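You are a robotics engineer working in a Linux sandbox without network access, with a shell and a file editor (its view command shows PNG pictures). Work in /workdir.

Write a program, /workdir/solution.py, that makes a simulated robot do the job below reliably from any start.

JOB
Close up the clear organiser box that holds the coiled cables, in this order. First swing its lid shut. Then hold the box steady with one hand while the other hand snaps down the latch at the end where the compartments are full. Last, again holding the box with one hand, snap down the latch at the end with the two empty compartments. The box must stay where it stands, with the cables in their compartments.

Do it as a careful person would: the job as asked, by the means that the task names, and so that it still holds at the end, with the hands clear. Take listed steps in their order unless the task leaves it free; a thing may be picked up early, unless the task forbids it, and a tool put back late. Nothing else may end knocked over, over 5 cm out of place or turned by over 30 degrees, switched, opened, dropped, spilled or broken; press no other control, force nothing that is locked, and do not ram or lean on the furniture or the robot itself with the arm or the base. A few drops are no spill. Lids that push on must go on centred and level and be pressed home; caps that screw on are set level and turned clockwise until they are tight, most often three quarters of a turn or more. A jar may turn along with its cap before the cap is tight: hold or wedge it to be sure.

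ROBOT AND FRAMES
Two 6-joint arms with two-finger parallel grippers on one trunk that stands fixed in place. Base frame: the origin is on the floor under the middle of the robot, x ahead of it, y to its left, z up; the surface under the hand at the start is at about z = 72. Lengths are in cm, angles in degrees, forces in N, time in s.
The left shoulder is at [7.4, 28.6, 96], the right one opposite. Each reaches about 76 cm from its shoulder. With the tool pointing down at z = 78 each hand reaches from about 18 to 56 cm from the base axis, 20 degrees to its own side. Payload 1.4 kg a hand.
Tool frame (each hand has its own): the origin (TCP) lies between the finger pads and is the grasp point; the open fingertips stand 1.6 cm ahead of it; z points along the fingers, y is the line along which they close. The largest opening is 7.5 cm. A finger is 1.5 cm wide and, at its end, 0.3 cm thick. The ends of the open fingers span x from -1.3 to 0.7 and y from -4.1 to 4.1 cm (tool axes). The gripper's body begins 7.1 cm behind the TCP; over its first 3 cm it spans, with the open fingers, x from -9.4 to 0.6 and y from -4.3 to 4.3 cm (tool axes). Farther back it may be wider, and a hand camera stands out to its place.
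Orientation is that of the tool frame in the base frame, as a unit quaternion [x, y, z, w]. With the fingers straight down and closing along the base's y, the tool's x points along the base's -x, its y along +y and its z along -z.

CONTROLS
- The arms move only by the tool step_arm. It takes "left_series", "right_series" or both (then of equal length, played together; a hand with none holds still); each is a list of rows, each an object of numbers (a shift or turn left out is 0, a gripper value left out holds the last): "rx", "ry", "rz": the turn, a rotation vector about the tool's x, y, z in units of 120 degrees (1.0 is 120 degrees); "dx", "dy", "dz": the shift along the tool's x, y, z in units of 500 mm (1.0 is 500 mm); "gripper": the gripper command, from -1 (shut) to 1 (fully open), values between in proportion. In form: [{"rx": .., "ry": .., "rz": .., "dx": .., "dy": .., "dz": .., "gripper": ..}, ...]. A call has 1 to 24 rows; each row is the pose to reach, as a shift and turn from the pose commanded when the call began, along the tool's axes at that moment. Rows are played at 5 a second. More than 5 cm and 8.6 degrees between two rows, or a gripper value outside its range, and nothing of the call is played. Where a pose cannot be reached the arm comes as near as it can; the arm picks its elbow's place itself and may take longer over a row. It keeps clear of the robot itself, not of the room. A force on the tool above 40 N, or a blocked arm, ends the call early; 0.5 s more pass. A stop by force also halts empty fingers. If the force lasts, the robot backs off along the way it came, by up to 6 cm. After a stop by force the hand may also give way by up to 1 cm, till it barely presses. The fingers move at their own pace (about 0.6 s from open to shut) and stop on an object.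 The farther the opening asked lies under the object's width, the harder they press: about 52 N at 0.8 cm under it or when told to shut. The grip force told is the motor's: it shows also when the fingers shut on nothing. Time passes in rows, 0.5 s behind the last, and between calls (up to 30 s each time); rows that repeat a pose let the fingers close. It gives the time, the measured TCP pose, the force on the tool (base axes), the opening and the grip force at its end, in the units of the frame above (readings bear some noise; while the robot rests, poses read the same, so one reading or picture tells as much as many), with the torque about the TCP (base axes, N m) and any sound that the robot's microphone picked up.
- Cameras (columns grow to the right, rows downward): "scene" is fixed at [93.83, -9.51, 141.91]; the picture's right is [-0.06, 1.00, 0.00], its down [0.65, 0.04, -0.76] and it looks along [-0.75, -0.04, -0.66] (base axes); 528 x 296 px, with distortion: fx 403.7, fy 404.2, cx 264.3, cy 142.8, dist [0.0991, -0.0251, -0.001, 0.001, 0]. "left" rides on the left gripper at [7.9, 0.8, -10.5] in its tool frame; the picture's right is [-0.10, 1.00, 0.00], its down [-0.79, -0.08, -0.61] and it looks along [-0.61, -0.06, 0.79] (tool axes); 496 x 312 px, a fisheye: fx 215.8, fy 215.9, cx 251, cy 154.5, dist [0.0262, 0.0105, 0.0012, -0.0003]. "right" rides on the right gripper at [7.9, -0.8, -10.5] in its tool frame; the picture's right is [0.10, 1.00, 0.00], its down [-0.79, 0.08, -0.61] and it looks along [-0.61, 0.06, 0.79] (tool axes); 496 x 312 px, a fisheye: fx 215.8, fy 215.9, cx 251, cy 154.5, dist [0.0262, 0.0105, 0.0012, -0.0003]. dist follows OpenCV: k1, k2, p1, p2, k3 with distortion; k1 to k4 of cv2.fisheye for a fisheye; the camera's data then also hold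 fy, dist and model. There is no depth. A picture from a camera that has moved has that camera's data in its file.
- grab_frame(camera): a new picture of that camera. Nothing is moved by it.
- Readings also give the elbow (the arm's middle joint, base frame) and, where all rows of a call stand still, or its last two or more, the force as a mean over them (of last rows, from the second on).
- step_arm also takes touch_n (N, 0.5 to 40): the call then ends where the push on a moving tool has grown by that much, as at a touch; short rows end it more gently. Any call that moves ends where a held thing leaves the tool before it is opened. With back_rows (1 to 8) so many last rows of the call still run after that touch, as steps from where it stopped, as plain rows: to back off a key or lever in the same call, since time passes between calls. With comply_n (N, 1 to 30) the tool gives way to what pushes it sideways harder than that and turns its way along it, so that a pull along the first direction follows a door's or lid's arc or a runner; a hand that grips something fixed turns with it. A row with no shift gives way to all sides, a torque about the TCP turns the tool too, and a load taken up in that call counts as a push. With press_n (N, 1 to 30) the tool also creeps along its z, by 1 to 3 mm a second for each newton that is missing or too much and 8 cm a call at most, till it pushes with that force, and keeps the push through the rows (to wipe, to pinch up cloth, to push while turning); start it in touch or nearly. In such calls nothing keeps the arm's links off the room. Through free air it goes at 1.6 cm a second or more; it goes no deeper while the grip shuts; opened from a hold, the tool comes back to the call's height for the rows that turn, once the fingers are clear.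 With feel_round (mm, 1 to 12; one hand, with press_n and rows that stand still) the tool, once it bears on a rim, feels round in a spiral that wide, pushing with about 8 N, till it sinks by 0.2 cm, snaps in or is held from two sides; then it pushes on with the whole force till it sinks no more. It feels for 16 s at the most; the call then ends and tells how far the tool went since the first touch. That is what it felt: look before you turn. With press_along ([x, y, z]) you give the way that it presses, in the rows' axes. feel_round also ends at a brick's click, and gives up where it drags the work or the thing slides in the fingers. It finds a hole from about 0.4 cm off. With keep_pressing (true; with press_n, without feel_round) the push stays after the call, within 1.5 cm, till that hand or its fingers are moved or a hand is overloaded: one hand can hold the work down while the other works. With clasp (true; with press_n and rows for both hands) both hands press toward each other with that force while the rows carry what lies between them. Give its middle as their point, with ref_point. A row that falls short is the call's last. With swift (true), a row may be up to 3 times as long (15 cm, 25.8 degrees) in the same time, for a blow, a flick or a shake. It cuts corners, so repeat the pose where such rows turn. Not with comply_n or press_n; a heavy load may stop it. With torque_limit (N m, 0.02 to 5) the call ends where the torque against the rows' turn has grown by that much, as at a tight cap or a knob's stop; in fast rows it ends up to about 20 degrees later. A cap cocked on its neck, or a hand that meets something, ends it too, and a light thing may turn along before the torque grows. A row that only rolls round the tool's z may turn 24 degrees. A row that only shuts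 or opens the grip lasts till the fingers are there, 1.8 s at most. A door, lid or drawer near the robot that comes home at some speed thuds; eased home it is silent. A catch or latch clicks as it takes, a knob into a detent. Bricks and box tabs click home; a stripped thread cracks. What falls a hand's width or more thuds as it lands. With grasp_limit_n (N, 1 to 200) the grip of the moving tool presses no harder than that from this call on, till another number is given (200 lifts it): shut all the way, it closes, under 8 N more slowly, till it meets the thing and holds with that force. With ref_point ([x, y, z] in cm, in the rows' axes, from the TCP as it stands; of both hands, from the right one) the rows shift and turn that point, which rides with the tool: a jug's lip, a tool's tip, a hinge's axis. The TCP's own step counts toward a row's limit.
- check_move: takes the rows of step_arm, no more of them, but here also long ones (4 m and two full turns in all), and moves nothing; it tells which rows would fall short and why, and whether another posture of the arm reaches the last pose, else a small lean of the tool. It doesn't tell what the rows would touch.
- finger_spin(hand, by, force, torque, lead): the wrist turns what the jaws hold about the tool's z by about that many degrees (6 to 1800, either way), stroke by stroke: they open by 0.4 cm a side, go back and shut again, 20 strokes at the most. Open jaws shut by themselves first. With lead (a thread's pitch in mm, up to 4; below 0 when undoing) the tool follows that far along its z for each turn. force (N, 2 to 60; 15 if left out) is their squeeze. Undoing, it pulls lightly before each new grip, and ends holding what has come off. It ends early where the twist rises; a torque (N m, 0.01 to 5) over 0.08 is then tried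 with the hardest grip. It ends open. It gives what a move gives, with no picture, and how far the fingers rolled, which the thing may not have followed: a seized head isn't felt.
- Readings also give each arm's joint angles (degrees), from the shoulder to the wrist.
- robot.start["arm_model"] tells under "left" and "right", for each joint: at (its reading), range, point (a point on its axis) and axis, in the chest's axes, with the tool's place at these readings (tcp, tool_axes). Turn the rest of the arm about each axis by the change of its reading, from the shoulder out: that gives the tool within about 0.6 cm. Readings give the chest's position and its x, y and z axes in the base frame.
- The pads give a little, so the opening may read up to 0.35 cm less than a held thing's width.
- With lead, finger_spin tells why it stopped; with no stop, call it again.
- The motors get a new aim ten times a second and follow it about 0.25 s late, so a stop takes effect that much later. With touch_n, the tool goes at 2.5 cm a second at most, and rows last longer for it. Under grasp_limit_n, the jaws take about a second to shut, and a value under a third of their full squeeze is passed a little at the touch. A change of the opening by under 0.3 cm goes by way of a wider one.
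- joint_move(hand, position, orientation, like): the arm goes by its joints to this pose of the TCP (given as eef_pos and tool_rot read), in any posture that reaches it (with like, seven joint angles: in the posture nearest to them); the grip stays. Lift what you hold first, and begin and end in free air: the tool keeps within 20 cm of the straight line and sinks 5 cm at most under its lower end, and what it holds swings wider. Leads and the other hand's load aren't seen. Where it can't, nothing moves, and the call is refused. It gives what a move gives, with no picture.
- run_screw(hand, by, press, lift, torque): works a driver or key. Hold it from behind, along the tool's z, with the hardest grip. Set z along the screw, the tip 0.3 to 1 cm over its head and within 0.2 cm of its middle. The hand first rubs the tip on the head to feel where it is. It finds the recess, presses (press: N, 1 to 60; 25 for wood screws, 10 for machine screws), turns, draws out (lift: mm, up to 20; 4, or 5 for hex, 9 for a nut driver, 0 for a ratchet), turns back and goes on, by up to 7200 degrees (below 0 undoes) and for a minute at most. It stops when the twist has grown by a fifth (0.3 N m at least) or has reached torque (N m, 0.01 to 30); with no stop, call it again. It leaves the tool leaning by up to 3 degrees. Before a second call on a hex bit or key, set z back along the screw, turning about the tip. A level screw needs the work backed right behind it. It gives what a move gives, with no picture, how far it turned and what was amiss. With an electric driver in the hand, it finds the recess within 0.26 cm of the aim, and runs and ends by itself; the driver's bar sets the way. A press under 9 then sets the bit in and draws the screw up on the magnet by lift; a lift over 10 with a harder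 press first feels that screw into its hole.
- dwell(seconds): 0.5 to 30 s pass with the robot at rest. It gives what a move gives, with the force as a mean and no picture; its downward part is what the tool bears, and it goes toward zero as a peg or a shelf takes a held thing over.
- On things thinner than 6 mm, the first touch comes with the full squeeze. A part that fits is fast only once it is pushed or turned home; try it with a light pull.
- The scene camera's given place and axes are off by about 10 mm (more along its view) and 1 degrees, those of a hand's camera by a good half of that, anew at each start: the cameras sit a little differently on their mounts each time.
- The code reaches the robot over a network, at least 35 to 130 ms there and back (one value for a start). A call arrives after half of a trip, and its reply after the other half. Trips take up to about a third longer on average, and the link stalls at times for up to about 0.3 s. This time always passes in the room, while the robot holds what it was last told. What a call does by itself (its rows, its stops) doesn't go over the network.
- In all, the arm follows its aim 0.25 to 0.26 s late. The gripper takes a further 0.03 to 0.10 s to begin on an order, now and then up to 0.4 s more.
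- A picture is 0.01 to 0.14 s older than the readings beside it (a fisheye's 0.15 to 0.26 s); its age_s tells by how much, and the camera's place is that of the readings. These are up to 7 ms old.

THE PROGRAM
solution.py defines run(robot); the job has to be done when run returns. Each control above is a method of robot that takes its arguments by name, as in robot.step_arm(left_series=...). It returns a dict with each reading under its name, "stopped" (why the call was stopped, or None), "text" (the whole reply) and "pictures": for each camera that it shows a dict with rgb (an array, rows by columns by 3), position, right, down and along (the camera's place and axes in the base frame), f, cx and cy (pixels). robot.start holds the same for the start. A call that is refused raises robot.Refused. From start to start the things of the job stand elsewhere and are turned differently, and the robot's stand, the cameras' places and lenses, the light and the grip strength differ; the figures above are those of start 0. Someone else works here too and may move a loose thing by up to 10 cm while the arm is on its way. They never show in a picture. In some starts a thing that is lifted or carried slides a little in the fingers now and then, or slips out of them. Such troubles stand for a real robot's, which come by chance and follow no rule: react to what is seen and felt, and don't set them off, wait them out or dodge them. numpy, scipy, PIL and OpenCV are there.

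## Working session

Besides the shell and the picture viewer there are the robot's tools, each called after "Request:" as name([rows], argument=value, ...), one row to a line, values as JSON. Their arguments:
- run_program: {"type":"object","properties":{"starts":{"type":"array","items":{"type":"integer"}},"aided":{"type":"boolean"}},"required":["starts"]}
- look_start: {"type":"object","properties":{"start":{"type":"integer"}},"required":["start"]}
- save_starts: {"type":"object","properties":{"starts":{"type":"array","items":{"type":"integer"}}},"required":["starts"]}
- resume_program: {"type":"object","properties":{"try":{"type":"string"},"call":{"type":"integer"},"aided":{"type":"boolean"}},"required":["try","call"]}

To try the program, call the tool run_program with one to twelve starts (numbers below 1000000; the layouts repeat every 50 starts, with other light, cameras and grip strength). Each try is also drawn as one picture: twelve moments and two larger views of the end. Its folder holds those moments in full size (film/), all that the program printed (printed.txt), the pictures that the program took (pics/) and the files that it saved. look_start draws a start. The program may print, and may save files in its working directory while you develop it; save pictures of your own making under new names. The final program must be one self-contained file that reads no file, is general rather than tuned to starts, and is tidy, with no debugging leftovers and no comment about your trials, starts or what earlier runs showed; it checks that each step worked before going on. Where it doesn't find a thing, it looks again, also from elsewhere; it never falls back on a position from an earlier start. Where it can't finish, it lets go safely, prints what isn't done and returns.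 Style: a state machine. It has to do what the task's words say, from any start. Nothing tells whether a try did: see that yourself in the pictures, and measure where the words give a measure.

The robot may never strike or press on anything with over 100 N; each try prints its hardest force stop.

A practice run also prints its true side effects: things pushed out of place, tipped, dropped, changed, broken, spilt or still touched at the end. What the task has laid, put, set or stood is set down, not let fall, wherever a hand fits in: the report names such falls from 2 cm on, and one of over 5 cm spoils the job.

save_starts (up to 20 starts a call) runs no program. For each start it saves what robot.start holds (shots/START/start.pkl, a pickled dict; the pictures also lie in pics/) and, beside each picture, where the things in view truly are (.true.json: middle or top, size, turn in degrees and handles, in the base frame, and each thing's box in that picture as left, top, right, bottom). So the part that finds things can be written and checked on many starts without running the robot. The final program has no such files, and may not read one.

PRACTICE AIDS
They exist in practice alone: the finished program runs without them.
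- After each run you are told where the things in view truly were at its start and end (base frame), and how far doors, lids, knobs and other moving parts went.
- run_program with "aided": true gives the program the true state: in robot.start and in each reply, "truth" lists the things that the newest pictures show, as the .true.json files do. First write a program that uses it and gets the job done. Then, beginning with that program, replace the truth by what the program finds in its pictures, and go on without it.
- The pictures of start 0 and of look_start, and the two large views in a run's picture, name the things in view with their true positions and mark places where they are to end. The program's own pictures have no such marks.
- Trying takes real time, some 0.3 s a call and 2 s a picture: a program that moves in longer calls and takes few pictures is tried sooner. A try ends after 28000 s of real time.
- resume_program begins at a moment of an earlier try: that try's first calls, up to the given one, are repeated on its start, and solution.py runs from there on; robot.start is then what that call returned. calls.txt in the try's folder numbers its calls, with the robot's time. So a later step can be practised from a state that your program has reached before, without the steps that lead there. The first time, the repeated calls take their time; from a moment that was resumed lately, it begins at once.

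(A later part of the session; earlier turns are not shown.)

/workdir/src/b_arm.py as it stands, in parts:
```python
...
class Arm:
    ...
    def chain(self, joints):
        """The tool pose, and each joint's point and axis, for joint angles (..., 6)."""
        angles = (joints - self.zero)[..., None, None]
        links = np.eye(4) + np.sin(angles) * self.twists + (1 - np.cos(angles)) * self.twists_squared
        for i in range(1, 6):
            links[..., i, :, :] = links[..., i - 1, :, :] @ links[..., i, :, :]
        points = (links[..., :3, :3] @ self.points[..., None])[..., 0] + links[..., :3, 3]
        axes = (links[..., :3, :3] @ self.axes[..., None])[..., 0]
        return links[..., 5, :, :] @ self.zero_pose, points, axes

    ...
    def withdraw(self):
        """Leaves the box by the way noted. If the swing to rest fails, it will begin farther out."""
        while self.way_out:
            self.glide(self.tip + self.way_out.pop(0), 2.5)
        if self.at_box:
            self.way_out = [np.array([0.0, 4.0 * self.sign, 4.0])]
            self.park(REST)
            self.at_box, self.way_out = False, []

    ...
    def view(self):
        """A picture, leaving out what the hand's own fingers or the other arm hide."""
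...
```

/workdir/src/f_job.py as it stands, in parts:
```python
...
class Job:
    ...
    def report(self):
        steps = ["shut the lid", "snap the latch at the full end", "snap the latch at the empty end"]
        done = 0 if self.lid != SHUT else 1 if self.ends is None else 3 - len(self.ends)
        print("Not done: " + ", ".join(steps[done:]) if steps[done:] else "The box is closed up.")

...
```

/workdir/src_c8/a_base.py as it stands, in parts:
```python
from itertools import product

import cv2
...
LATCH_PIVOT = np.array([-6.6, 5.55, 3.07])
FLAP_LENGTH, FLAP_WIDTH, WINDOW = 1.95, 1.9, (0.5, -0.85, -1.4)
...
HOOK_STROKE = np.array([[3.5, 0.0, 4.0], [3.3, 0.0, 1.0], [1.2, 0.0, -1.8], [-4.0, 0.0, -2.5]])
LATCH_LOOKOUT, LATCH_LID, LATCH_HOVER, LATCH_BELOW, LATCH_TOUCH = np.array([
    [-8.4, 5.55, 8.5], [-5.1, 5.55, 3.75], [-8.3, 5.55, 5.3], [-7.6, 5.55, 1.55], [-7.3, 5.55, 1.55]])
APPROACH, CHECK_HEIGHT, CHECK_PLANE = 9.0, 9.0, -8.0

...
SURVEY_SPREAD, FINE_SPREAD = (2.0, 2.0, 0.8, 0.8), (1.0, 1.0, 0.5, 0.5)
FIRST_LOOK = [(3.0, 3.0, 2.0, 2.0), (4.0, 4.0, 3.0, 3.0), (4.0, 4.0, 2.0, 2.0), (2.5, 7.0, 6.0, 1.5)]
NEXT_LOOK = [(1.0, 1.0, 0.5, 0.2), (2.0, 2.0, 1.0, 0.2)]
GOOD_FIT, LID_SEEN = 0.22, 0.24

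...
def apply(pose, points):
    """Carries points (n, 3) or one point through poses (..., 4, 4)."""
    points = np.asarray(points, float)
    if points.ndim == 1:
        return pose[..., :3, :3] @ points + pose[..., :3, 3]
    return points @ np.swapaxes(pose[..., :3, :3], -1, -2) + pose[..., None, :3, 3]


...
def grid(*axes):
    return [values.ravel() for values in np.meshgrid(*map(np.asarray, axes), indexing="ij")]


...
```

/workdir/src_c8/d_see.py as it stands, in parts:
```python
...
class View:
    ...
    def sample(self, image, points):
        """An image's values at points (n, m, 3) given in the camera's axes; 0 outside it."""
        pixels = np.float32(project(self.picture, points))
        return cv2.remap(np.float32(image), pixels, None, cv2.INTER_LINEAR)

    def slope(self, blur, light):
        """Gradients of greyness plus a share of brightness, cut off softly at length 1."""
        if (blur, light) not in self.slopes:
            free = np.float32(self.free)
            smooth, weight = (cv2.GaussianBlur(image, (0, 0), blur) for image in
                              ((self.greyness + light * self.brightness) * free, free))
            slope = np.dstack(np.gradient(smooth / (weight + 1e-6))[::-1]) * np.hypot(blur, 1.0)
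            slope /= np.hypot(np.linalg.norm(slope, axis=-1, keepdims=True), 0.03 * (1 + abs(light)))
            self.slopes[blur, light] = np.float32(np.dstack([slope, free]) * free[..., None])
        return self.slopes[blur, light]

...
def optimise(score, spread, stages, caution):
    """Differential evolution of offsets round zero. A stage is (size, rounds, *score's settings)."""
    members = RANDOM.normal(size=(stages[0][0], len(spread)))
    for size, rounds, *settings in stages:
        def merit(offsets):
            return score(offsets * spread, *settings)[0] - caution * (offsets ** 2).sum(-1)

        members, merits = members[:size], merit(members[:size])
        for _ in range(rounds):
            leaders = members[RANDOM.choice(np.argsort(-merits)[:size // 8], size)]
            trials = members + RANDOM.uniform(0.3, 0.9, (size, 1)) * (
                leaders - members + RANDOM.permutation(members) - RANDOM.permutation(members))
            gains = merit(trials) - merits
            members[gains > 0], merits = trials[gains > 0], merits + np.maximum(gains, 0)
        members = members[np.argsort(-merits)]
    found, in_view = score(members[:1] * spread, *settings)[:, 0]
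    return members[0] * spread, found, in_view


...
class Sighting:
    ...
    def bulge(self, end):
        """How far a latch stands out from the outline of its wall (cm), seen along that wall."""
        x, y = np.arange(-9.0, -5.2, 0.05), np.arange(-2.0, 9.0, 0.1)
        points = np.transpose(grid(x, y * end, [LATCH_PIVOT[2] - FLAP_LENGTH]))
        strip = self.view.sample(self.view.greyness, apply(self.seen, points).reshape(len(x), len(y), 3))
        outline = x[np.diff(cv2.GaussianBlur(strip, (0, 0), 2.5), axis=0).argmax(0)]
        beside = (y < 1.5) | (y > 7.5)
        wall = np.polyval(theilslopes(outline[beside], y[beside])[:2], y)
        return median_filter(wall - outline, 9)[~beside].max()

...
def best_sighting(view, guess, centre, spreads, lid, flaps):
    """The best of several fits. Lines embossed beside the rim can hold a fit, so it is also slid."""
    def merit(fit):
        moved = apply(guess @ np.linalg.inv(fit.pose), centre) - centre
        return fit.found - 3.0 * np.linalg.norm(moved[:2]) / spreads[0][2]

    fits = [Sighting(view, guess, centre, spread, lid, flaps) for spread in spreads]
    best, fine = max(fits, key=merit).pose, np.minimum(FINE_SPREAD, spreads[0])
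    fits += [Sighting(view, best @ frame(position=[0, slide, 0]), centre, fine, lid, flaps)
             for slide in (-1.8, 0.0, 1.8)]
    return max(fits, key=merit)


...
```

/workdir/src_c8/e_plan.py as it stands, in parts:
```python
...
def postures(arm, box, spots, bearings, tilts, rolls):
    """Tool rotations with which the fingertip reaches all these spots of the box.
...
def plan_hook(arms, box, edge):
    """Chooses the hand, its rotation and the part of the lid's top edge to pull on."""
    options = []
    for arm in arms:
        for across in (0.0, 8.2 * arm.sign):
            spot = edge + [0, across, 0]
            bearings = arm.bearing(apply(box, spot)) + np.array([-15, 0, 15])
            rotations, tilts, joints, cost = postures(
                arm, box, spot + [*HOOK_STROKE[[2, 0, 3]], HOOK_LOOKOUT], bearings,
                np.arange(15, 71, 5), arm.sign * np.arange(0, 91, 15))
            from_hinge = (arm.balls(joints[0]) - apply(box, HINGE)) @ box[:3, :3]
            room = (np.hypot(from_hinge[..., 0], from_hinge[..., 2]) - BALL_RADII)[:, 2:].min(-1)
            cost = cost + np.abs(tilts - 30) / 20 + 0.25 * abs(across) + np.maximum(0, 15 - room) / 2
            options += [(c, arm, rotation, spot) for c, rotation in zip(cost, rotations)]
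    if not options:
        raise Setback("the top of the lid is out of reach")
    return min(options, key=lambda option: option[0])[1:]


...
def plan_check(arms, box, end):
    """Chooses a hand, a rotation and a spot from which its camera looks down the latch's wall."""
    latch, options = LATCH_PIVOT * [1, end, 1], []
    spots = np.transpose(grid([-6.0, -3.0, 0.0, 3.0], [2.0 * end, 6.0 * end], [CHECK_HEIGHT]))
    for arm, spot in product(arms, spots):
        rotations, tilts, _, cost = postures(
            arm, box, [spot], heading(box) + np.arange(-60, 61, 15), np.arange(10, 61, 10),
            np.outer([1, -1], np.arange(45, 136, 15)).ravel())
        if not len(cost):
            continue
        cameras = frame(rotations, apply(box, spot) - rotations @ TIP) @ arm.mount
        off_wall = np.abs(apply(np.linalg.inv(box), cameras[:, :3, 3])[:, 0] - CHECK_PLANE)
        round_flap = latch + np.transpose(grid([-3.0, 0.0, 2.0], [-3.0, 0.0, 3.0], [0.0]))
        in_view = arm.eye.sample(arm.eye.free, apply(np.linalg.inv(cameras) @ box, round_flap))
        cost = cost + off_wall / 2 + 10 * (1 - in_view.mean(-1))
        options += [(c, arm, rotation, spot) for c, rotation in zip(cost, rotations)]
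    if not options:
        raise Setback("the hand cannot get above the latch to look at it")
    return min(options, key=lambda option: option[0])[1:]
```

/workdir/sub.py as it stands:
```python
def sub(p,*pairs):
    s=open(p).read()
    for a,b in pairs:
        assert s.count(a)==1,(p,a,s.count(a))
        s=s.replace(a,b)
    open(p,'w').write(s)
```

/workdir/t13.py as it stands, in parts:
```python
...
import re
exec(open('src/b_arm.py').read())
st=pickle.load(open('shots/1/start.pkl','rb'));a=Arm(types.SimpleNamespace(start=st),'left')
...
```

```bash
cd /workdir && python - <<'E'
from sub import sub
sub('src/a_base.py',
('''from itertools import product
''','''"""Closes the clear organiser box: first its lid, then the latch at the full end, then the other.

The box is found by fitting a model of its edges to the pictures. Each hand finds it anew from
close by, so that the errors of its own readings drop out. Forces are set and judged by how far
the soft joints give. The steps of the job are the states of Job, at the end of this file.
"""
from itertools import product
'''),
('''LATCH_LOOKOUT, LATCH_LID, LATCH_HOVER, LATCH_BELOW, LATCH_TOUCH = np.array([
    [-8.4, 5.55, 8.5], [-5.1, 5.55, 3.75], [-8.3, 5.55, 5.3], [-7.6, 5.55, 1.55], [-7.3, 5.55, 1.55]])
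''','''LATCH_LOOKOUT, LATCH_LID, LATCH_HOVER, LATCH_BELOW, LATCH_TOUCH = (
    np.array([x, LATCH_PIVOT[1], z])
    for x, z in ((-8.4, 8.5), (-5.1, 3.75), (-8.3, 5.3), (-7.6, 1.55), (-7.3, 1.55)))
'''),
('''FIRST_LOOK = [(3.0, 3.0, 2.0, 2.0), (4.0, 4.0, 3.0, 3.0), (4.0, 4.0, 2.0, 2.0), (2.5, 7.0, 6.0, 1.5)]
''','''FIRST_LOOK = [(3.0, 3.0, 2.0, 2.0), (4.0, 4.0, 3.0, 3.0),
              (4.0, 4.0, 2.0, 2.0), (2.5, 7.0, 6.0, 1.5)]
'''))
sub('src/d_see.py',
('''            slope /= np.hypot(np.linalg.norm(slope, axis=-1, keepdims=True), 0.03 * (1 + abs(light)))
''','''            faint = 0.03 * (1 + abs(light))
            slope /= np.hypot(np.linalg.norm(slope, axis=-1, keepdims=True), faint)
'''),
('''"""Differential evolution of offsets round zero. A stage is (size, rounds, *score's settings)."""''',
 '''"""Differential evolution of offsets round zero. A stage is (size, rounds, *settings)."""'''),
('''        points = np.transpose(grid(x, y * end, [LATCH_PIVOT[2] - FLAP_LENGTH]))
        strip = self.view.sample(self.view.greyness, apply(self.seen, points).reshape(len(x), len(y), 3))
''','''        points = apply(self.seen, np.transpose(grid(x, y * end, [LATCH_PIVOT[2] - FLAP_LENGTH])))
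        strip = self.view.sample(self.view.greyness, points.reshape(len(x), len(y), 3))
'''),
('''"""The best of several fits. Lines embossed beside the rim can hold a fit, so it is also slid."""''',
 '''"""The best of several fits. Lines embossed by the rim can hold a fit, so it is also slid."""'''))
sub('src/b_arm.py',
('''        links = np.eye(4) + np.sin(angles) * self.twists + (1 - np.cos(angles)) * self.twists_squared
''','''        sines, versines = np.sin(angles), 1 - np.cos(angles)
        links = np.eye(4) + sines * self.twists + versines * self.twists_squared
'''),
('''"""Leaves the box by the way noted. If the swing to rest fails, it will begin farther out."""''',
 '''"""Leaves the box by the way noted. A swing to rest that fails will begin farther out."""'''))
sub('src/e_plan.py',
('''            cost = cost + np.abs(tilts - 30) / 20 + 0.25 * abs(across) + np.maximum(0, 15 - room) / 2
''','''            cost += np.abs(tilts - 30) / 20 + 0.25 * abs(across) + np.maximum(0, 15 - room) / 2
'''),
('''        rotations, tilts, _, cost = postures(
            arm, box, [spot],''','''        rotations, _, _, cost = postures(
            arm, box, [spot],'''))
sub('src/f_job.py',
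('''        steps = ["shut the lid", "snap the latch at the full end", "snap the latch at the empty end"]
''','''        steps = ["shut the lid", "snap the full end's latch", "snap the empty end's latch"]
'''))
E
sh build.sh && python lint.py; sh build.sh x_dev.py
```

```text
unused name WIDE 339
unused name FINE 340
unused name JOINTS 434
1080 lines
```

Request:
run_program(starts=[252,253,256,260,261,264,268,271,273,275,277,280], aided=true)

```text
start 252: the program ran to its end; ended at 210 s after 136 calls; force stops 0; side effects: none; picture: runs/037_start252/film.png
truly, at the start (base frame, cm): organiser box lid middle [65.1, 1.6, 81.3], turned to 86.3 degrees (shut 0.0, open 200.0); clear organiser box middle [58.4, 3.4, 73.3], turned -105.0 degrees; right white pillow middle [15.8, -73.2, 79.4]; coiled ivory cable small plug middle [52.9, 3.9, 73.6], turned 161.0 degrees; front left coiled white cable wide plug middle [55.8, 11.3, 73.4], turned 14.0 degrees; coiled ivory cable middle [55.5, 4.5, 72.7]; front left coiled white cable middle [57.4, 10.4, 72.7]; coiled ivory cable wide plug middle [57.0, 3.5, 73.3], turned -168.0 degrees; front left coiled white cable small plug middle [59.1, 12.1, 73.4], turned 20.0 degrees; back left coiled white cable small plug middle [62.0, 10.9, 73.4], turned 115.0 degrees; back middle coiled white cable wide plug middle [60.2, 2.5, 73.4], turned 27.0 degrees; back left coiled white cable wide plug middle [62.9, 7.4, 73.8], turned 109.0 degrees; back left coiled white cable middle [63.5, 9.2, 72.7]; back middle coiled white cable small plug middle [63.1, 4.2, 73.5], turned 30.0 degrees; back middle coiled white cable middle [61.8, 2.3, 72.7]
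truly, at the end (base frame, cm): organiser box lid middle [58.7, 3.3, 75.3], turned to -0.0 degrees (shut 0.0, open 200.0); clear organiser box middle [58.6, 3.4, 73.3], turned -105.0 degrees; right organiser box latch middle [50.9, -0.4, 74.4], turned to 0.0 degrees (shut 0.0, open 110.0); red cable middle [62.0, -44.5, 72.2]; red cable small plug middle [67.7, -46.3, 72.7], turned 160.0 degrees; right white pillow middle [15.8, -73.2, 79.4]; front left coiled white cable wide plug middle [56.0, 11.2, 73.4], turned 15.0 degrees; loose white cable small plug middle [65.4, -59.4, 72.4], turned 152.0 degrees
truly, parts that move: organiser box lid turns from 0 (shut) to 200 (open) degrees: 86.3 at the start, -0 to 86.3 on the way, -0 at the end; right bench drawer slides from 0 (shut) to 360 (open) mm: 0 at the start, 0 to 0 on the way, 0 at the end; left bench drawer slides from 0 (shut) to 360 (open) mm: 0 at the start, 0 to 0 on the way, 0 at the end; left organiser box latch turns from 0 (shut) to 110 (open) degrees: 88 at the start, -0 to 88 on the way, 0 at the end; right organiser box latch turns from 0 (shut) to 110 (open) degrees: 88 at the start, 0 to 88 on the way, 0 at the end
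The box is closed up.

start 253: the program ran to its end; ended at 211 s after 127 calls; force stops 0; side effects: none; picture: runs/037_start253/film.png
truly, at the start (base frame, cm): organiser box lid middle [60.8, 0.6, 81.3], turned to 86.3 degrees (shut 0.0, open 200.0); clear organiser box middle [54.1, 2.4, 73.3], turned -105.0 degrees; front left coiled white cable wide plug middle [51.5, 10.1, 73.4], turned 16.0 degrees; coiled ivory cable small plug middle [48.6, 2.9, 73.5], turned 161.0 degrees; front left coiled white cable middle [53.1, 9.4, 72.7]; front left coiled white cable small plug middle [54.8, 11.0, 73.4], turned 20.0 degrees; coiled ivory cable middle [51.1, 3.3, 72.7]; coiled ivory cable wide plug middle [52.7, 2.4, 73.3], turned -167.0 degrees; back left coiled white cable small plug middle [58.1, 10.8, 73.3], turned 90.0 degrees; back left coiled white cable wide plug middle [58.6, 6.4, 73.9], turned 109.0 degrees; back middle coiled white cable wide plug middle [55.9, 1.4, 73.3], turned 28.0 degrees; back left coiled white cable middle [59.2, 8.1, 72.7]; back middle coiled white cable middle [57.5, 1.2, 72.8]; back middle coiled white cable small plug middle [59.1, 3.0, 73.5], turned 21.0 degrees
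truly, at the end (base frame, cm): organiser box lid middle [54.5, 2.2, 75.3], turned to -0.0 degrees (shut 0.0, open 200.0); clear organiser box middle [54.3, 2.2, 73.3], turned -104.0 degrees; right organiser box latch middle [46.7, -1.6, 74.4], turned to 0.0 degrees (shut 0.0, open 110.0); red cable middle [65.5, -48.0, 72.2]; front left coiled white cable wide plug middle [51.7, 9.9, 73.4], turned 20.0 degrees; front left coiled white cable small plug middle [55.1, 10.8, 73.4], turned 17.0 degrees; front left coiled white cable middle [53.2, 9.3, 72.7]; back left coiled white cable small plug middle [58.3, 10.7, 73.4], turned 90.0 degrees; right white pillow middle [19.4, -76.8, 79.4]
truly, parts that move: organiser box lid turns from 0 (shut) to 200 (open) degrees: 86.3 at the start, -0 to 86.3 on the way, -0 at the end; right bench drawer slides from 0 (shut) to 360 (open) mm: 0 at the start, 0 to 0 on the way, 0 at the end; left bench drawer slides from 0 (shut) to 360 (open) mm: 0 at the start, 0 to 0 on the way, 0 at the end; left organiser box latch turns from 0 (shut) to 110 (open) degrees: 88 at the start, 0 to 88 on the way, 0 at the end; right organiser box latch turns from 0 (shut) to 110 (open) degrees: 88 at the start, -0 to 88 on the way, 0 at the end
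The box is closed up.

start 256: the program ran to its end; ended at 209 s after 133 calls; force stops 0; side effects: none; picture: runs/037_start256/film.png
truly, at the start (base frame, cm): organiser box lid middle [55.7, 5.7, 81.3], turned to 86.3 degrees (shut 0.0, open 200.0); clear organiser box middle [49.0, 7.5, 73.3], turned -105.0 degrees; front left coiled white cable wide plug middle [46.3, 15.3, 73.4], turned 14.0 degrees; coiled ivory cable small plug middle [43.5, 7.9, 73.5], turned 164.0 degrees; front left coiled white cable middle [47.9, 14.5, 72.7]; coiled ivory cable middle [46.0, 8.4, 72.7]; front left coiled white cable small plug middle [49.8, 16.1, 73.4], turned 19.0 degrees; coiled ivory cable wide plug middle [47.6, 6.9, 73.4], turned -174.0 degrees; back left coiled white cable small plug middle [52.7, 15.1, 73.7], turned 110.0 degrees; back middle coiled white cable wide plug middle [50.8, 6.9, 73.4], turned 21.0 degrees; back left coiled white cable wide plug middle [53.6, 11.5, 73.6], turned 114.0 degrees; back left coiled white cable middle [54.1, 13.3, 72.7]; back middle coiled white cable small plug middle [53.5, 8.4, 73.4], turned 33.0 degrees; back middle coiled white cable middle [52.4, 6.3, 72.7]
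truly, at the end (base frame, cm): organiser box lid middle [49.3, 7.4, 75.3], turned to -0.0 degrees (shut 0.0, open 200.0); clear organiser box middle [49.1, 7.4, 73.3], turned -105.0 degrees; right organiser box latch middle [41.5, 3.6, 74.4], turned to 0.0 degrees (shut 0.0, open 110.0); front left coiled white cable wide plug middle [46.5, 15.2, 73.5], turned 15.0 degrees; red cable middle [62.0, -44.5, 72.2]; front left coiled white cable small plug middle [50.0, 16.0, 73.3], turned 15.0 degrees; front left coiled white cable middle [48.0, 14.5, 72.7]; back left coiled white cable small plug middle [52.8, 15.1, 73.7], turned 110.0 degrees; red cable small plug middle [67.7, -46.3, 72.7], turned 160.0 degrees; back left coiled white cable middle [54.2, 13.3, 72.7]; coiled ivory cable small plug middle [43.6, 7.8, 73.4], turned 164.0 degrees; back left coiled white cable wide plug middle [53.8, 11.6, 73.5], turned 116.0 degrees; coiled ivory cable middle [46.1, 8.3, 72.7]; coiled ivory cable wide plug middle [47.7, 7.0, 73.4], turned -174.0 degrees; right white pillow middle [15.8, -73.2, 79.4]; loose white cable small plug middle [65.4, -59.4, 72.4], turned 152.0 degrees
truly, parts that move: organiser box lid turns from 0 (shut) to 200 (open) degrees: 86.3 at the start, -0 to 86.3 on the way, -0 at the end; right bench drawer slides from 0 (shut) to 360 (open) mm: 0 at the start, 0 to 0 on the way, 0 at the end; left organiser box latch turns from 0 (shut) to 110 (open) degrees: 88 at the start, 0 to 88 on the way, 0 at the end; left bench drawer slides from 0 (shut) to 360 (open) mm: 0 at the start, 0 to 0 on the way, 0 at the end; right organiser box latch turns from 0 (shut) to 110 (open) degrees: 88 at the start, -0 to 88 on the way, 0 at the end
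The box is closed up.

start 260: the program ran to its end; ended at 217 s after 137 calls; force stops 0; side effects: none; picture: runs/037_start260/film.png
truly, at the start (base frame, cm): organiser box lid middle [59.8, -5.4, 81.3], turned to 86.4 degrees (shut 0.0, open 200.0); clear organiser box middle [53.0, -3.6, 73.3], turned -105.0 degrees; coiled ivory cable small plug middle [47.6, -3.1, 73.5], turned 161.0 degrees; front left coiled white cable wide plug middle [50.4, 4.1, 73.4], turned 15.0 degrees; coiled ivory cable middle [50.0, -2.7, 72.7]; coiled ivory cable wide plug middle [51.6, -3.5, 73.3], turned -166.0 degrees; front left coiled white cable middle [52.0, 3.4, 72.7]; front left coiled white cable small plug middle [53.8, 5.0, 73.4], turned 20.0 degrees; back middle coiled white cable wide plug middle [54.8, -4.7, 73.4], turned 28.0 degrees; back middle coiled white cable middle [56.4, -4.8, 72.8]; back left coiled white cable small plug middle [56.7, 4.0, 73.5], turned 111.0 degrees; back middle coiled white cable small plug middle [58.0, -2.9, 73.7], turned 24.0 degrees; back left coiled white cable wide plug middle [57.7, 0.4, 73.6], turned 114.0 degrees; back left coiled white cable middle [58.2, 2.3, 72.7]
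truly, at the end (base frame, cm): organiser box lid middle [53.4, -3.9, 75.3], turned to -0.0 degrees (shut 0.0, open 200.0); clear organiser box middle [53.3, -3.9, 73.3], turned -104.0 degrees; right organiser box latch middle [45.7, -7.7, 74.4], turned to 0.0 degrees (shut 0.0, open 110.0); red cable middle [62.0, -51.6, 72.2]
truly, parts that move: organiser box lid turns from 0 (shut) to 200 (open) degrees: 86.4 at the start, -0 to 86.4 on the way, -0 at the end; right bench drawer slides from 0 (shut) to 360 (open) mm: 0 at the start, 0 to 0 on the way, 0 at the end; left bench drawer slides from 0 (shut) to 360 (open) mm: 0 at the start, 0 to 0 on the way, 0 at the end; right organiser box latch turns from 0 (shut) to 110 (open) degrees: 88 at the start, -0 to 88 on the way, 0 at the end; left organiser box latch turns from 0 (shut) to 110 (open) degrees: 88 at the start, -0 to 88 on the way, 0 at the end
The box is closed up.

start 261: the program ran to its end; ended at 219 s after 132 calls; force stops 0; side effects: none; picture: runs/037_start261/film.png
truly, at the start (base frame, cm): organiser box lid middle [56.2, 5.2, 81.3], turned to 86.4 degrees (shut 0.0, open 200.0); clear organiser box middle [49.5, 7.0, 73.3], turned -105.0 degrees; coiled ivory cable small plug middle [44.0, 7.5, 73.5], turned 161.0 degrees; front left coiled white cable wide plug middle [46.9, 14.8, 73.4], turned 16.0 degrees; front left coiled white cable middle [48.5, 14.0, 72.7]; coiled ivory cable middle [46.5, 7.9, 72.7]; front left coiled white cable small plug middle [50.3, 15.6, 73.4], turned 18.0 degrees; coiled ivory cable wide plug middle [48.1, 7.3, 73.3], turned -164.0 degrees; back left coiled white cable small plug middle [53.1, 14.4, 73.4], turned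 115.0 degrees; back middle coiled white cable wide plug middle [51.3, 6.1, 73.3], turned 26.0 degrees; back left coiled white cable wide plug middle [54.2, 11.1, 73.6], turned 114.0 degrees; back left coiled white cable middle [54.6, 12.8, 72.7]; back middle coiled white cable middle [52.9, 5.8, 72.8]; back middle coiled white cable small plug middle [54.5, 7.6, 73.4], turned 21.0 degrees
truly, at the end (base frame, cm): organiser box lid middle [49.9, 6.8, 75.3], turned to -0.0 degrees (shut 0.0, open 200.0); clear organiser box middle [49.7, 6.8, 73.3], turned -105.0 degrees; right organiser box latch middle [42.1, 3.1, 74.4], turned to 0.0 degrees (shut 0.0, open 110.0); front left coiled white cable wide plug middle [47.2, 14.5, 73.3], turned 20.0 degrees; red cable middle [62.0, -44.5, 72.2]; front left coiled white cable small plug middle [51.3, 15.1, 73.4], turned -6.0 degrees; front left coiled white cable middle [48.7, 13.9, 72.7]; back left coiled white cable small plug middle [53.4, 14.3, 73.4], turned 115.0 degrees; coiled ivory cable small plug middle [44.3, 7.4, 73.5], turned 161.0 degrees; back left coiled white cable middle [54.8, 12.8, 72.7]; coiled ivory cable middle [46.8, 7.8, 72.7]; back left coiled white cable wide plug middle [54.4, 11.0, 73.4], turned 116.0 degrees; coiled ivory cable wide plug middle [48.3, 7.2, 73.4], turned -164.0 degrees; right bench drawer middle [24.5, -24.2, 59.3], slid to 0.0 (shut 0.0, open 36.0); right white pillow middle [15.8, -73.2, 79.4]; loose white cable middle [70.5, -51.7, 73.0]
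truly, parts that move: organiser box lid turns from 0 (shut) to 200 (open) degrees: 86.4 at the start, -0 to 86.4 on the way, -0 at the end; right bench drawer slides from 0 (shut) to 360 (open) mm: 0 at the start, 0 to 0 on the way, 0 at the end; left bench drawer slides from 0 (shut) to 360 (open) mm: 0 at the start, 0 to 0 on the way, 0 at the end; left organiser box latch turns from 0 (shut) to 110 (open) degrees: 88 at the start, 0 to 88 on the way, 0 at the end; right organiser box latch turns from 0 (shut) to 110 (open) degrees: 88 at the start, -0 to 88 on the way, 0 at the end
The box is closed up.

start 264: the program ran to its end; ended at 214 s after 130 calls; force stops 0; side effects: none; picture: runs/037_start264/film.png
truly, at the start (base frame, cm): organiser box lid middle [59.9, -0.2, 81.3], turned to 86.2 degrees (shut 0.0, open 200.0); clear organiser box middle [53.9, -3.7, 73.3], turned -60.0 degrees; coiled ivory cable small plug middle [49.6, -7.1, 73.5], turned -154.0 degrees; front left coiled white cable wide plug middle [46.5, 0.0, 73.4], turned 61.0 degrees; front left coiled white cable small plug middle [48.4, 3.0, 73.3], turned 61.0 degrees; front left coiled white cable middle [48.2, 0.5, 72.7]; coiled ivory cable middle [51.1, -5.1, 72.7]; back left coiled white cable small plug middle [51.1, 4.3, 73.4], turned 157.0 degrees; coiled ivory cable wide plug middle [53.0, -4.7, 73.5], turned -125.0 degrees; back left coiled white cable middle [53.4, 4.1, 72.7]; back left coiled white cable wide plug middle [54.3, 2.5, 73.4], turned 159.0 degrees; back middle coiled white cable wide plug middle [55.8, -3.1, 73.4], turned 71.0 degrees; back middle coiled white cable middle [57.0, -2.1, 72.7]; back middle coiled white cable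 small plug middle [56.6, 0.2, 73.5], turned 74.0 degrees
truly, at the end (base frame, cm): organiser box lid middle [54.4, -3.5, 75.3], turned to -0.0 degrees (shut 0.0, open 200.0); clear organiser box middle [54.2, -3.6, 73.3], turned -60.0 degrees; left organiser box latch middle [45.9, -1.9, 74.4], turned to 0.0 degrees (shut 0.0, open 110.0); right bench drawer middle [49.4, -34.9, 59.3], slid to 0.0 (shut 0.0, open 36.0); coiled ivory cable small plug middle [50.0, -7.0, 73.5], turned -155.0 degrees; left bench drawer middle [49.4, 24.8, 59.3], slid to 0.0 (shut 0.0, open 36.0)
truly, parts that move: organiser box lid turns from 0 (shut) to 200 (open) degrees: 86.2 at the start, -0 to 86.2 on the way, -0 at the end; right bench drawer slides from 0 (shut) to 360 (open) mm: 0 at the start, 0 to 0 on the way, 0 at the end; left organiser box latch turns from 0 (shut) to 110 (open) degrees: 88 at the start, -0 to 88 on the way, 0 at the end; left bench drawer slides from 0 (shut) to 360 (open) mm: 0 at the start, 0 to 0 on the way, 0 at the end; right organiser box latch turns from 0 (shut) to 110 (open) degrees: 88 at the start, 0 to 88 on the way, 0 at the end
The box is closed up.

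start 268: the program ran to its end; ended at 210 s after 131 calls; force stops 0; side effects: none; picture: runs/037_start268/film.png
truly, at the start (base frame, cm): organiser box lid middle [60.3, -10.3, 81.3], turned to 86.3 degrees (shut 0.0, open 200.0); clear organiser box middle [53.5, -8.5, 73.3], turned -105.0 degrees; coiled ivory cable small plug middle [48.1, -7.9, 73.7], turned 160.0 degrees; coiled ivory cable middle [50.5, -7.5, 72.7]; coiled ivory cable wide plug middle [52.1, -8.4, 73.3], turned -166.0 degrees; front left coiled white cable wide plug middle [50.9, -0.8, 73.4], turned 16.0 degrees; back middle coiled white cable wide plug middle [55.3, -9.3, 73.3], turned 24.0 degrees; front left coiled white cable middle [52.5, -1.5, 72.7]; back middle coiled white cable middle [56.9, -9.7, 72.7]; back middle coiled white cable small plug middle [58.2, -7.7, 73.6], turned 30.0 degrees; front left coiled white cable small plug middle [54.5, 0.0, 73.4], turned 14.0 degrees; right bench drawer middle [31.5, -24.2, 59.3], slid to 0.0 (shut 0.0, open 36.0); back left coiled white cable wide plug middle [58.2, -4.4, 73.5], turned 115.0 degrees; back left coiled white cable small plug middle [57.2, -1.1, 73.7], turned 115.0 degrees
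truly, at the end (base frame, cm): organiser box lid middle [53.7, -8.6, 75.3], turned to -0.0 degrees (shut 0.0, open 200.0); clear organiser box middle [53.5, -8.6, 73.3], turned -105.0 degrees; left organiser box latch middle [48.8, -1.5, 74.4], turned to 0.0 degrees (shut 0.0, open 110.0); right white pillow middle [22.9, -73.2, 79.4]; coiled ivory cable small plug middle [48.1, -8.0, 73.5], turned 161.0 degrees; red cable middle [69.0, -44.5, 72.2]; coiled ivory cable wide plug middle [52.1, -8.4, 73.3], turned -166.0 degrees; coiled ivory cable middle [50.6, -7.6, 72.7]; back middle coiled white cable wide plug middle [55.4, -9.4, 73.4], turned 26.0 degrees
truly, parts that move: organiser box lid turns from 0 (shut) to 200 (open) degrees: 86.3 at the start, -0 to 86.3 on the way, -0 at the end; right bench drawer slides from 0 (shut) to 360 (open) mm: 0 at the start, 0 to 0 on the way, 0 at the end; right organiser box latch turns from 0 (shut) to 110 (open) degrees: 88 at the start, -0 to 88 on the way, 0 at the end; left bench drawer slides from 0 (shut) to 360 (open) mm: 0 at the start, 0 to 0 on the way, 0 at the end; left organiser box latch turns from 0 (shut) to 110 (open) degrees: 0 at the start, 0 to 0 on the way, 0 at the end
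The box is closed up.

start 271: the program ran to its end; ended at 200 s after 127 calls; force stops 0; side effects: none; picture: runs/037_start271/film.png
truly, at the start (base frame, cm): organiser box lid middle [62.0, -0.7, 81.3], turned to 86.3 degrees (shut 0.0, open 200.0); clear organiser box middle [55.3, 1.1, 73.3], turned -105.0 degrees; coiled ivory cable small plug middle [49.9, 1.7, 73.5], turned 160.0 degrees; front left coiled white cable wide plug middle [52.7, 8.9, 73.4], turned 15.0 degrees; coiled ivory cable middle [52.3, 2.1, 72.7]; coiled ivory cable wide plug middle [53.9, 1.4, 73.4], turned -166.0 degrees; front left coiled white cable middle [54.2, 8.1, 72.7]; front left coiled white cable small plug middle [56.0, 9.8, 73.4], turned 20.0 degrees; back middle coiled white cable wide plug middle [57.1, 0.2, 73.3], turned 28.0 degrees; back left coiled white cable small plug middle [59.0, 8.9, 73.4], turned 108.0 degrees; back left coiled white cable wide plug middle [59.9, 5.2, 73.7], turned 111.0 degrees
truly, at the end (base frame, cm): organiser box lid middle [55.8, 1.1, 75.3], turned to -0.0 degrees (shut 0.0, open 200.0); clear organiser box middle [55.6, 1.1, 73.3], turned -105.0 degrees; left organiser box latch middle [50.9, 8.2, 74.4], turned to 0.0 degrees (shut 0.0, open 110.0); right organiser box latch middle [48.0, -2.6, 74.4], turned to 0.0 degrees (shut 0.0, open 110.0); red cable middle [65.5, -48.0, 72.2]; right bench drawer middle [28.0, -27.8, 59.3], slid to 0.0 (shut 0.0, open 36.0); front left coiled white cable wide plug middle [53.1, 8.9, 73.4], turned 16.0 degrees; right white pillow middle [19.4, -76.8, 79.4]
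truly, parts that move: organiser box lid turns from 0 (shut) to 200 (open) degrees: 86.3 at the start, -0 to 86.3 on the way, -0 at the end; right bench drawer slides from 0 (shut) to 360 (open) mm: 0 at the start, 0 to 0 on the way, 0 at the end; left bench drawer slides from 0 (shut) to 360 (open) mm: 0 at the start, 0 to 0 on the way, 0 at the end; right organiser box latch turns from 0 (shut) to 110 (open) degrees: 88 at the start, -0 to 88 on the way, 0 at the end; left organiser box latch turns from 0 (shut) to 110 (open) degrees: 88 at the start, -0 to 88 on the way, 0 at the end
The box is closed up.

start 273: the program ran to its end; ended at 209 s after 130 calls; force stops 0; side effects: none; picture: runs/037_start273/film.png
truly, at the start (base frame, cm): organiser box lid middle [60.4, -3.1, 81.3], turned to 86.2 degrees (shut 0.0, open 200.0); clear organiser box middle [53.6, -1.3, 73.3], turned -105.0 degrees; front left coiled white cable wide plug middle [51.1, 6.3, 73.4], turned 20.0 degrees; coiled ivory cable small plug middle [48.2, -0.8, 73.6], turned 161.0 degrees; front left coiled white cable middle [52.6, 5.7, 72.7]; front left coiled white cable small plug middle [54.5, 7.3, 73.4], turned 18.0 degrees; coiled ivory cable middle [50.7, -0.3, 72.7]; coiled ivory cable wide plug middle [52.3, -1.4, 73.5], turned -170.0 degrees; back left coiled white cable small plug middle [57.4, 6.3, 73.5], turned 112.0 degrees; back middle coiled white cable wide plug middle [55.5, -2.3, 73.4], turned 26.0 degrees; back left coiled white cable wide plug middle [58.4, 2.8, 73.7], turned 116.0 degrees; back left coiled white cable middle [58.8, 4.6, 72.7]; back middle coiled white cable middle [57.0, -2.4, 72.7]; back middle coiled white cable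 small plug middle [58.4, -0.5, 73.5], turned 28.0 degrees; right bench drawer middle [24.5, -24.2, 59.3], slid to 0.0 (shut 0.0, open 36.0)
truly, at the end (base frame, cm): organiser box lid middle [54.1, -1.4, 75.3], turned to -0.0 degrees (shut 0.0, open 200.0); clear organiser box middle [53.9, -1.4, 73.3], turned -104.0 degrees; left organiser box latch middle [49.1, 5.6, 74.4], turned to 0.0 degrees (shut 0.0, open 110.0); right organiser box latch middle [46.3, -5.2, 74.4], turned to 0.0 degrees (shut 0.0, open 110.0); red cable middle [62.0, -44.5, 72.2]; red cable small plug middle [67.7, -46.3, 72.7], turned 160.0 degrees; right white pillow middle [15.8, -73.2, 79.4]; loose white cable small plug middle [65.4, -59.4, 72.4], turned 152.0 degrees
truly, parts that move: organiser box lid turns from 0 (shut) to 200 (open) degrees: 86.2 at the start, -0 to 86.2 on the way, -0 at the end; right bench drawer slides from 0 (shut) to 360 (open) mm: 0 at the start, 0 to 0 on the way, 0 at the end; right organiser box latch turns from 0 (shut) to 110 (open) degrees: 88 at the start, -0 to 88 on the way, 0 at the end; left bench drawer slides from 0 (shut) to 360 (open) mm: 0 at the start, 0 to 0 on the way, 0 at the end; left organiser box latch turns from 0 (shut) to 110 (open) degrees: 88 at the start, -0 to 88 on the way, 0 at the end
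The box is closed up.

start 275: the program ran to its end; ended at 207 s after 130 calls; force stops 0; side effects: none; picture: runs/037_start275/film.png
truly, at the start (base frame, cm): organiser box lid middle [63.9, -6.7, 81.3], turned to 86.2 degrees (shut 0.0, open 200.0); clear organiser box middle [57.2, -4.9, 73.3], turned -105.0 degrees; coiled ivory cable small plug middle [51.8, -4.3, 73.5], turned 160.0 degrees; coiled ivory cable middle [54.2, -3.9, 72.7]; coiled ivory cable wide plug middle [55.8, -4.7, 73.3], turned -166.0 degrees; front left coiled white cable wide plug middle [54.6, 2.9, 73.4], turned 16.0 degrees; back middle coiled white cable wide plug middle [59.0, -5.7, 73.4], turned 25.0 degrees; front left coiled white cable middle [56.2, 2.1, 72.7]; back middle coiled white cable middle [60.6, -6.0, 72.7]; front left coiled white cable small plug middle [58.0, 3.8, 73.4], turned 17.0 degrees; right bench drawer middle [31.5, -24.2, 59.3], slid to 0.0 (shut 0.0, open 36.0); back middle coiled white cable small plug middle [61.8, -4.0, 73.4], turned 31.0 degrees; back left coiled white cable wide plug middle [61.8, -0.8, 73.5], turned 112.0 degrees
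truly, at the end (base frame, cm): organiser box lid middle [57.7, -5.1, 75.3], turned to -0.0 degrees (shut 0.0, open 200.0); clear organiser box middle [57.5, -5.0, 73.3], turned -105.0 degrees; left organiser box latch middle [52.7, 2.0, 74.4], turned to 0.0 degrees (shut 0.0, open 110.0); right white pillow middle [22.9, -73.2, 79.4]; right bench drawer middle [31.5, -24.2, 59.3], slid to 0.0 (shut 0.0, open 36.0); red cable middle [69.0, -44.5, 72.2]
truly, parts that move: organiser box lid turns from 0 (shut) to 200 (open) degrees: 86.2 at the start, -0 to 86.2 on the way, -0 at the end; right bench drawer slides from 0 (shut) to 360 (open) mm: 0 at the start, 0 to 0 on the way, 0 at the end; right organiser box latch turns from 0 (shut) to 110 (open) degrees: 88 at the start, -0 to 88 on the way, 0 at the end; left bench drawer slides from 0 (shut) to 360 (open) mm: 0 at the start, 0 to 0 on the way, 0 at the end; left organiser box latch turns from 0 (shut) to 110 (open) degrees: 88 at the start, -0 to 88 on the way, 0 at the end
The box is closed up.

start 277: the program ran to its end; ended at 203 s after 127 calls; force stops 0; side effects: none; picture: runs/037_start277/film.png
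truly, at the start (base frame, cm): organiser box lid middle [55.0, -8.5, 81.3], turned to 86.5 degrees (shut 0.0, open 200.0); clear organiser box middle [48.3, -6.7, 73.3], turned -105.0 degrees; coiled ivory cable small plug middle [42.8, -6.1, 73.5], turned 161.0 degrees; front left coiled white cable wide plug middle [45.7, 1.1, 73.4], turned 16.0 degrees; coiled ivory cable middle [45.3, -5.7, 72.7]; coiled ivory cable wide plug middle [46.9, -6.5, 73.3], turned -165.0 degrees; front left coiled white cable middle [47.2, 0.3, 72.7]; back middle coiled white cable wide plug middle [50.1, -7.6, 73.3], turned 27.0 degrees; front left coiled white cable small plug middle [49.0, 2.0, 73.4], turned 20.0 degrees; back middle coiled white cable middle [51.7, -7.8, 72.8]; back middle coiled white cable small plug middle [53.0, -5.9, 73.7], turned 29.0 degrees; back left coiled white cable small plug middle [52.0, 1.0, 73.4], turned 110.0 degrees; back left coiled white cable wide plug middle [52.9, -2.6, 73.8], turned 111.0 degrees; back left coiled white cable middle [53.4, -0.8, 72.7]
truly, at the end (base frame, cm): organiser box lid middle [48.6, -6.9, 75.3], turned to -0.0 degrees (shut 0.0, open 200.0); clear organiser box middle [48.4, -6.9, 73.3], turned -105.0 degrees; left organiser box latch middle [43.7, 0.2, 74.4], turned to 0.0 degrees (shut 0.0, open 110.0); right organiser box latch middle [40.8, -10.6, 74.4], turned to 0.0 degrees (shut 0.0, open 110.0); red cable middle [58.4, -48.0, 72.2]; red cable small plug middle [64.1, -49.8, 72.7], turned 160.0 degrees; coiled ivory cable small plug middle [43.0, -6.3, 73.5], turned 161.0 degrees; coiled ivory cable wide plug middle [47.0, -6.6, 73.3], turned -165.0 degrees; loose white cable middle [66.9, -55.3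, 73.0]; back middle coiled white cable wide plug middle [50.3, -7.8, 73.4], turned 29.0 degrees; loose white cable small plug middle [61.9, -63.0, 72.4], turned 152.0 degrees; coiled ivory cable middle [45.5, -5.9, 72.7]; back middle coiled white cable middle [51.8, -7.9, 72.7]; right lamp switch middle [75.4, -50.5, 81.9], turned to 7.0 degrees (shut -7.0, open 7.0)
truly, parts that move: organiser box lid turns from 0 (shut) to 200 (open) degrees: 86.5 at the start, -0 to 86.5 on the way, -0 at the end; right bench drawer slides from 0 (shut) to 360 (open) mm: 0 at the start, 0 to 0 on the way, 0 at the end; right organiser box latch turns from 0 (shut) to 110 (open) degrees: 88 at the start, 0 to 88 on the way, 0 at the end; left bench drawer slides from 0 (shut) to 360 (open) mm: 0 at the start, 0 to 0 on the way, 0 at the end; right lamp switch turns from -7 (shut) to 7 (open) degrees: 7 at the start, 7 to 7 on the way, 7 at the end; left organiser box latch turns from 0 (shut) to 110 (open) degrees: 88 at the start, -0 to 88 on the way, 0 at the end
The box is closed up.

start 280: the program ran to its end; ended at 197 s after 126 calls; force stops 0; side effects: none; picture: runs/037_start280/film.png
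truly, at the start (base frame, cm): organiser box lid middle [65.4, 1.9, 81.3], turned to 86.2 degrees (shut 0.0, open 200.0); clear organiser box middle [58.7, 3.7, 73.3], turned -105.0 degrees; coiled ivory cable small plug middle [53.2, 4.3, 73.6], turned 160.0 degrees; front left coiled white cable wide plug middle [56.1, 11.4, 73.4], turned 18.0 degrees; front left coiled white cable middle [57.7, 10.6, 72.7]; coiled ivory cable middle [55.7, 4.7, 72.7]; front left coiled white cable small plug middle [59.5, 12.3, 73.4], turned 17.0 degrees; coiled ivory cable wide plug middle [57.3, 3.8, 73.3], turned -166.0 degrees; back left coiled white cable small plug middle [62.4, 11.3, 73.5], turned 112.0 degrees; right bench drawer middle [24.5, -24.2, 59.3], slid to 0.0 (shut 0.0, open 36.0); back middle coiled white cable wide plug middle [60.5, 2.8, 73.4], turned 26.0 degrees
truly, at the end (base frame, cm): organiser box lid middle [58.9, 3.6, 75.3], turned to -0.0 degrees (shut 0.0, open 200.0); clear organiser box middle [58.7, 3.7, 73.3], turned -105.0 degrees; left organiser box latch middle [54.0, 10.8, 74.4], turned to 0.0 degrees (shut 0.0, open 110.0); right organiser box latch middle [51.1, -0.1, 74.4], turned to 0.0 degrees (shut 0.0, open 110.0); red cable middle [62.0, -44.5, 72.2]; red cable small plug middle [67.7, -46.3, 72.7], turned 160.0 degrees; front left coiled white cable wide plug middle [56.2, 11.3, 73.4], turned 19.0 degrees; right white pillow middle [15.8, -73.2, 79.4]; right bench drawer middle [24.5, -24.2, 59.3], slid to 0.0 (shut 0.0, open 36.0); front left coiled white cable small plug middle [59.7, 12.3, 73.4], turned 15.0 degrees
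truly, parts that move: organiser box lid turns from 0 (shut) to 200 (open) degrees: 86.2 at the start, -0 to 86.2 on the way, -0 at the end; right bench drawer slides from 0 (shut) to 360 (open) mm: 0 at the start, 0 to 0 on the way, 0 at the end; left bench drawer slides from 0 (shut) to 360 (open) mm: 0 at the start, 0 to 0 on the way, 0 at the end; left organiser box latch turns from 0 (shut) to 110 (open) degrees: 88 at the start, 0 to 88 on the way, 0 at the end; right organiser box latch turns from 0 (shut) to 110 (open) degrees: 88 at the start, -0 to 88 on the way, 0 at the end
The box is closed up.
```

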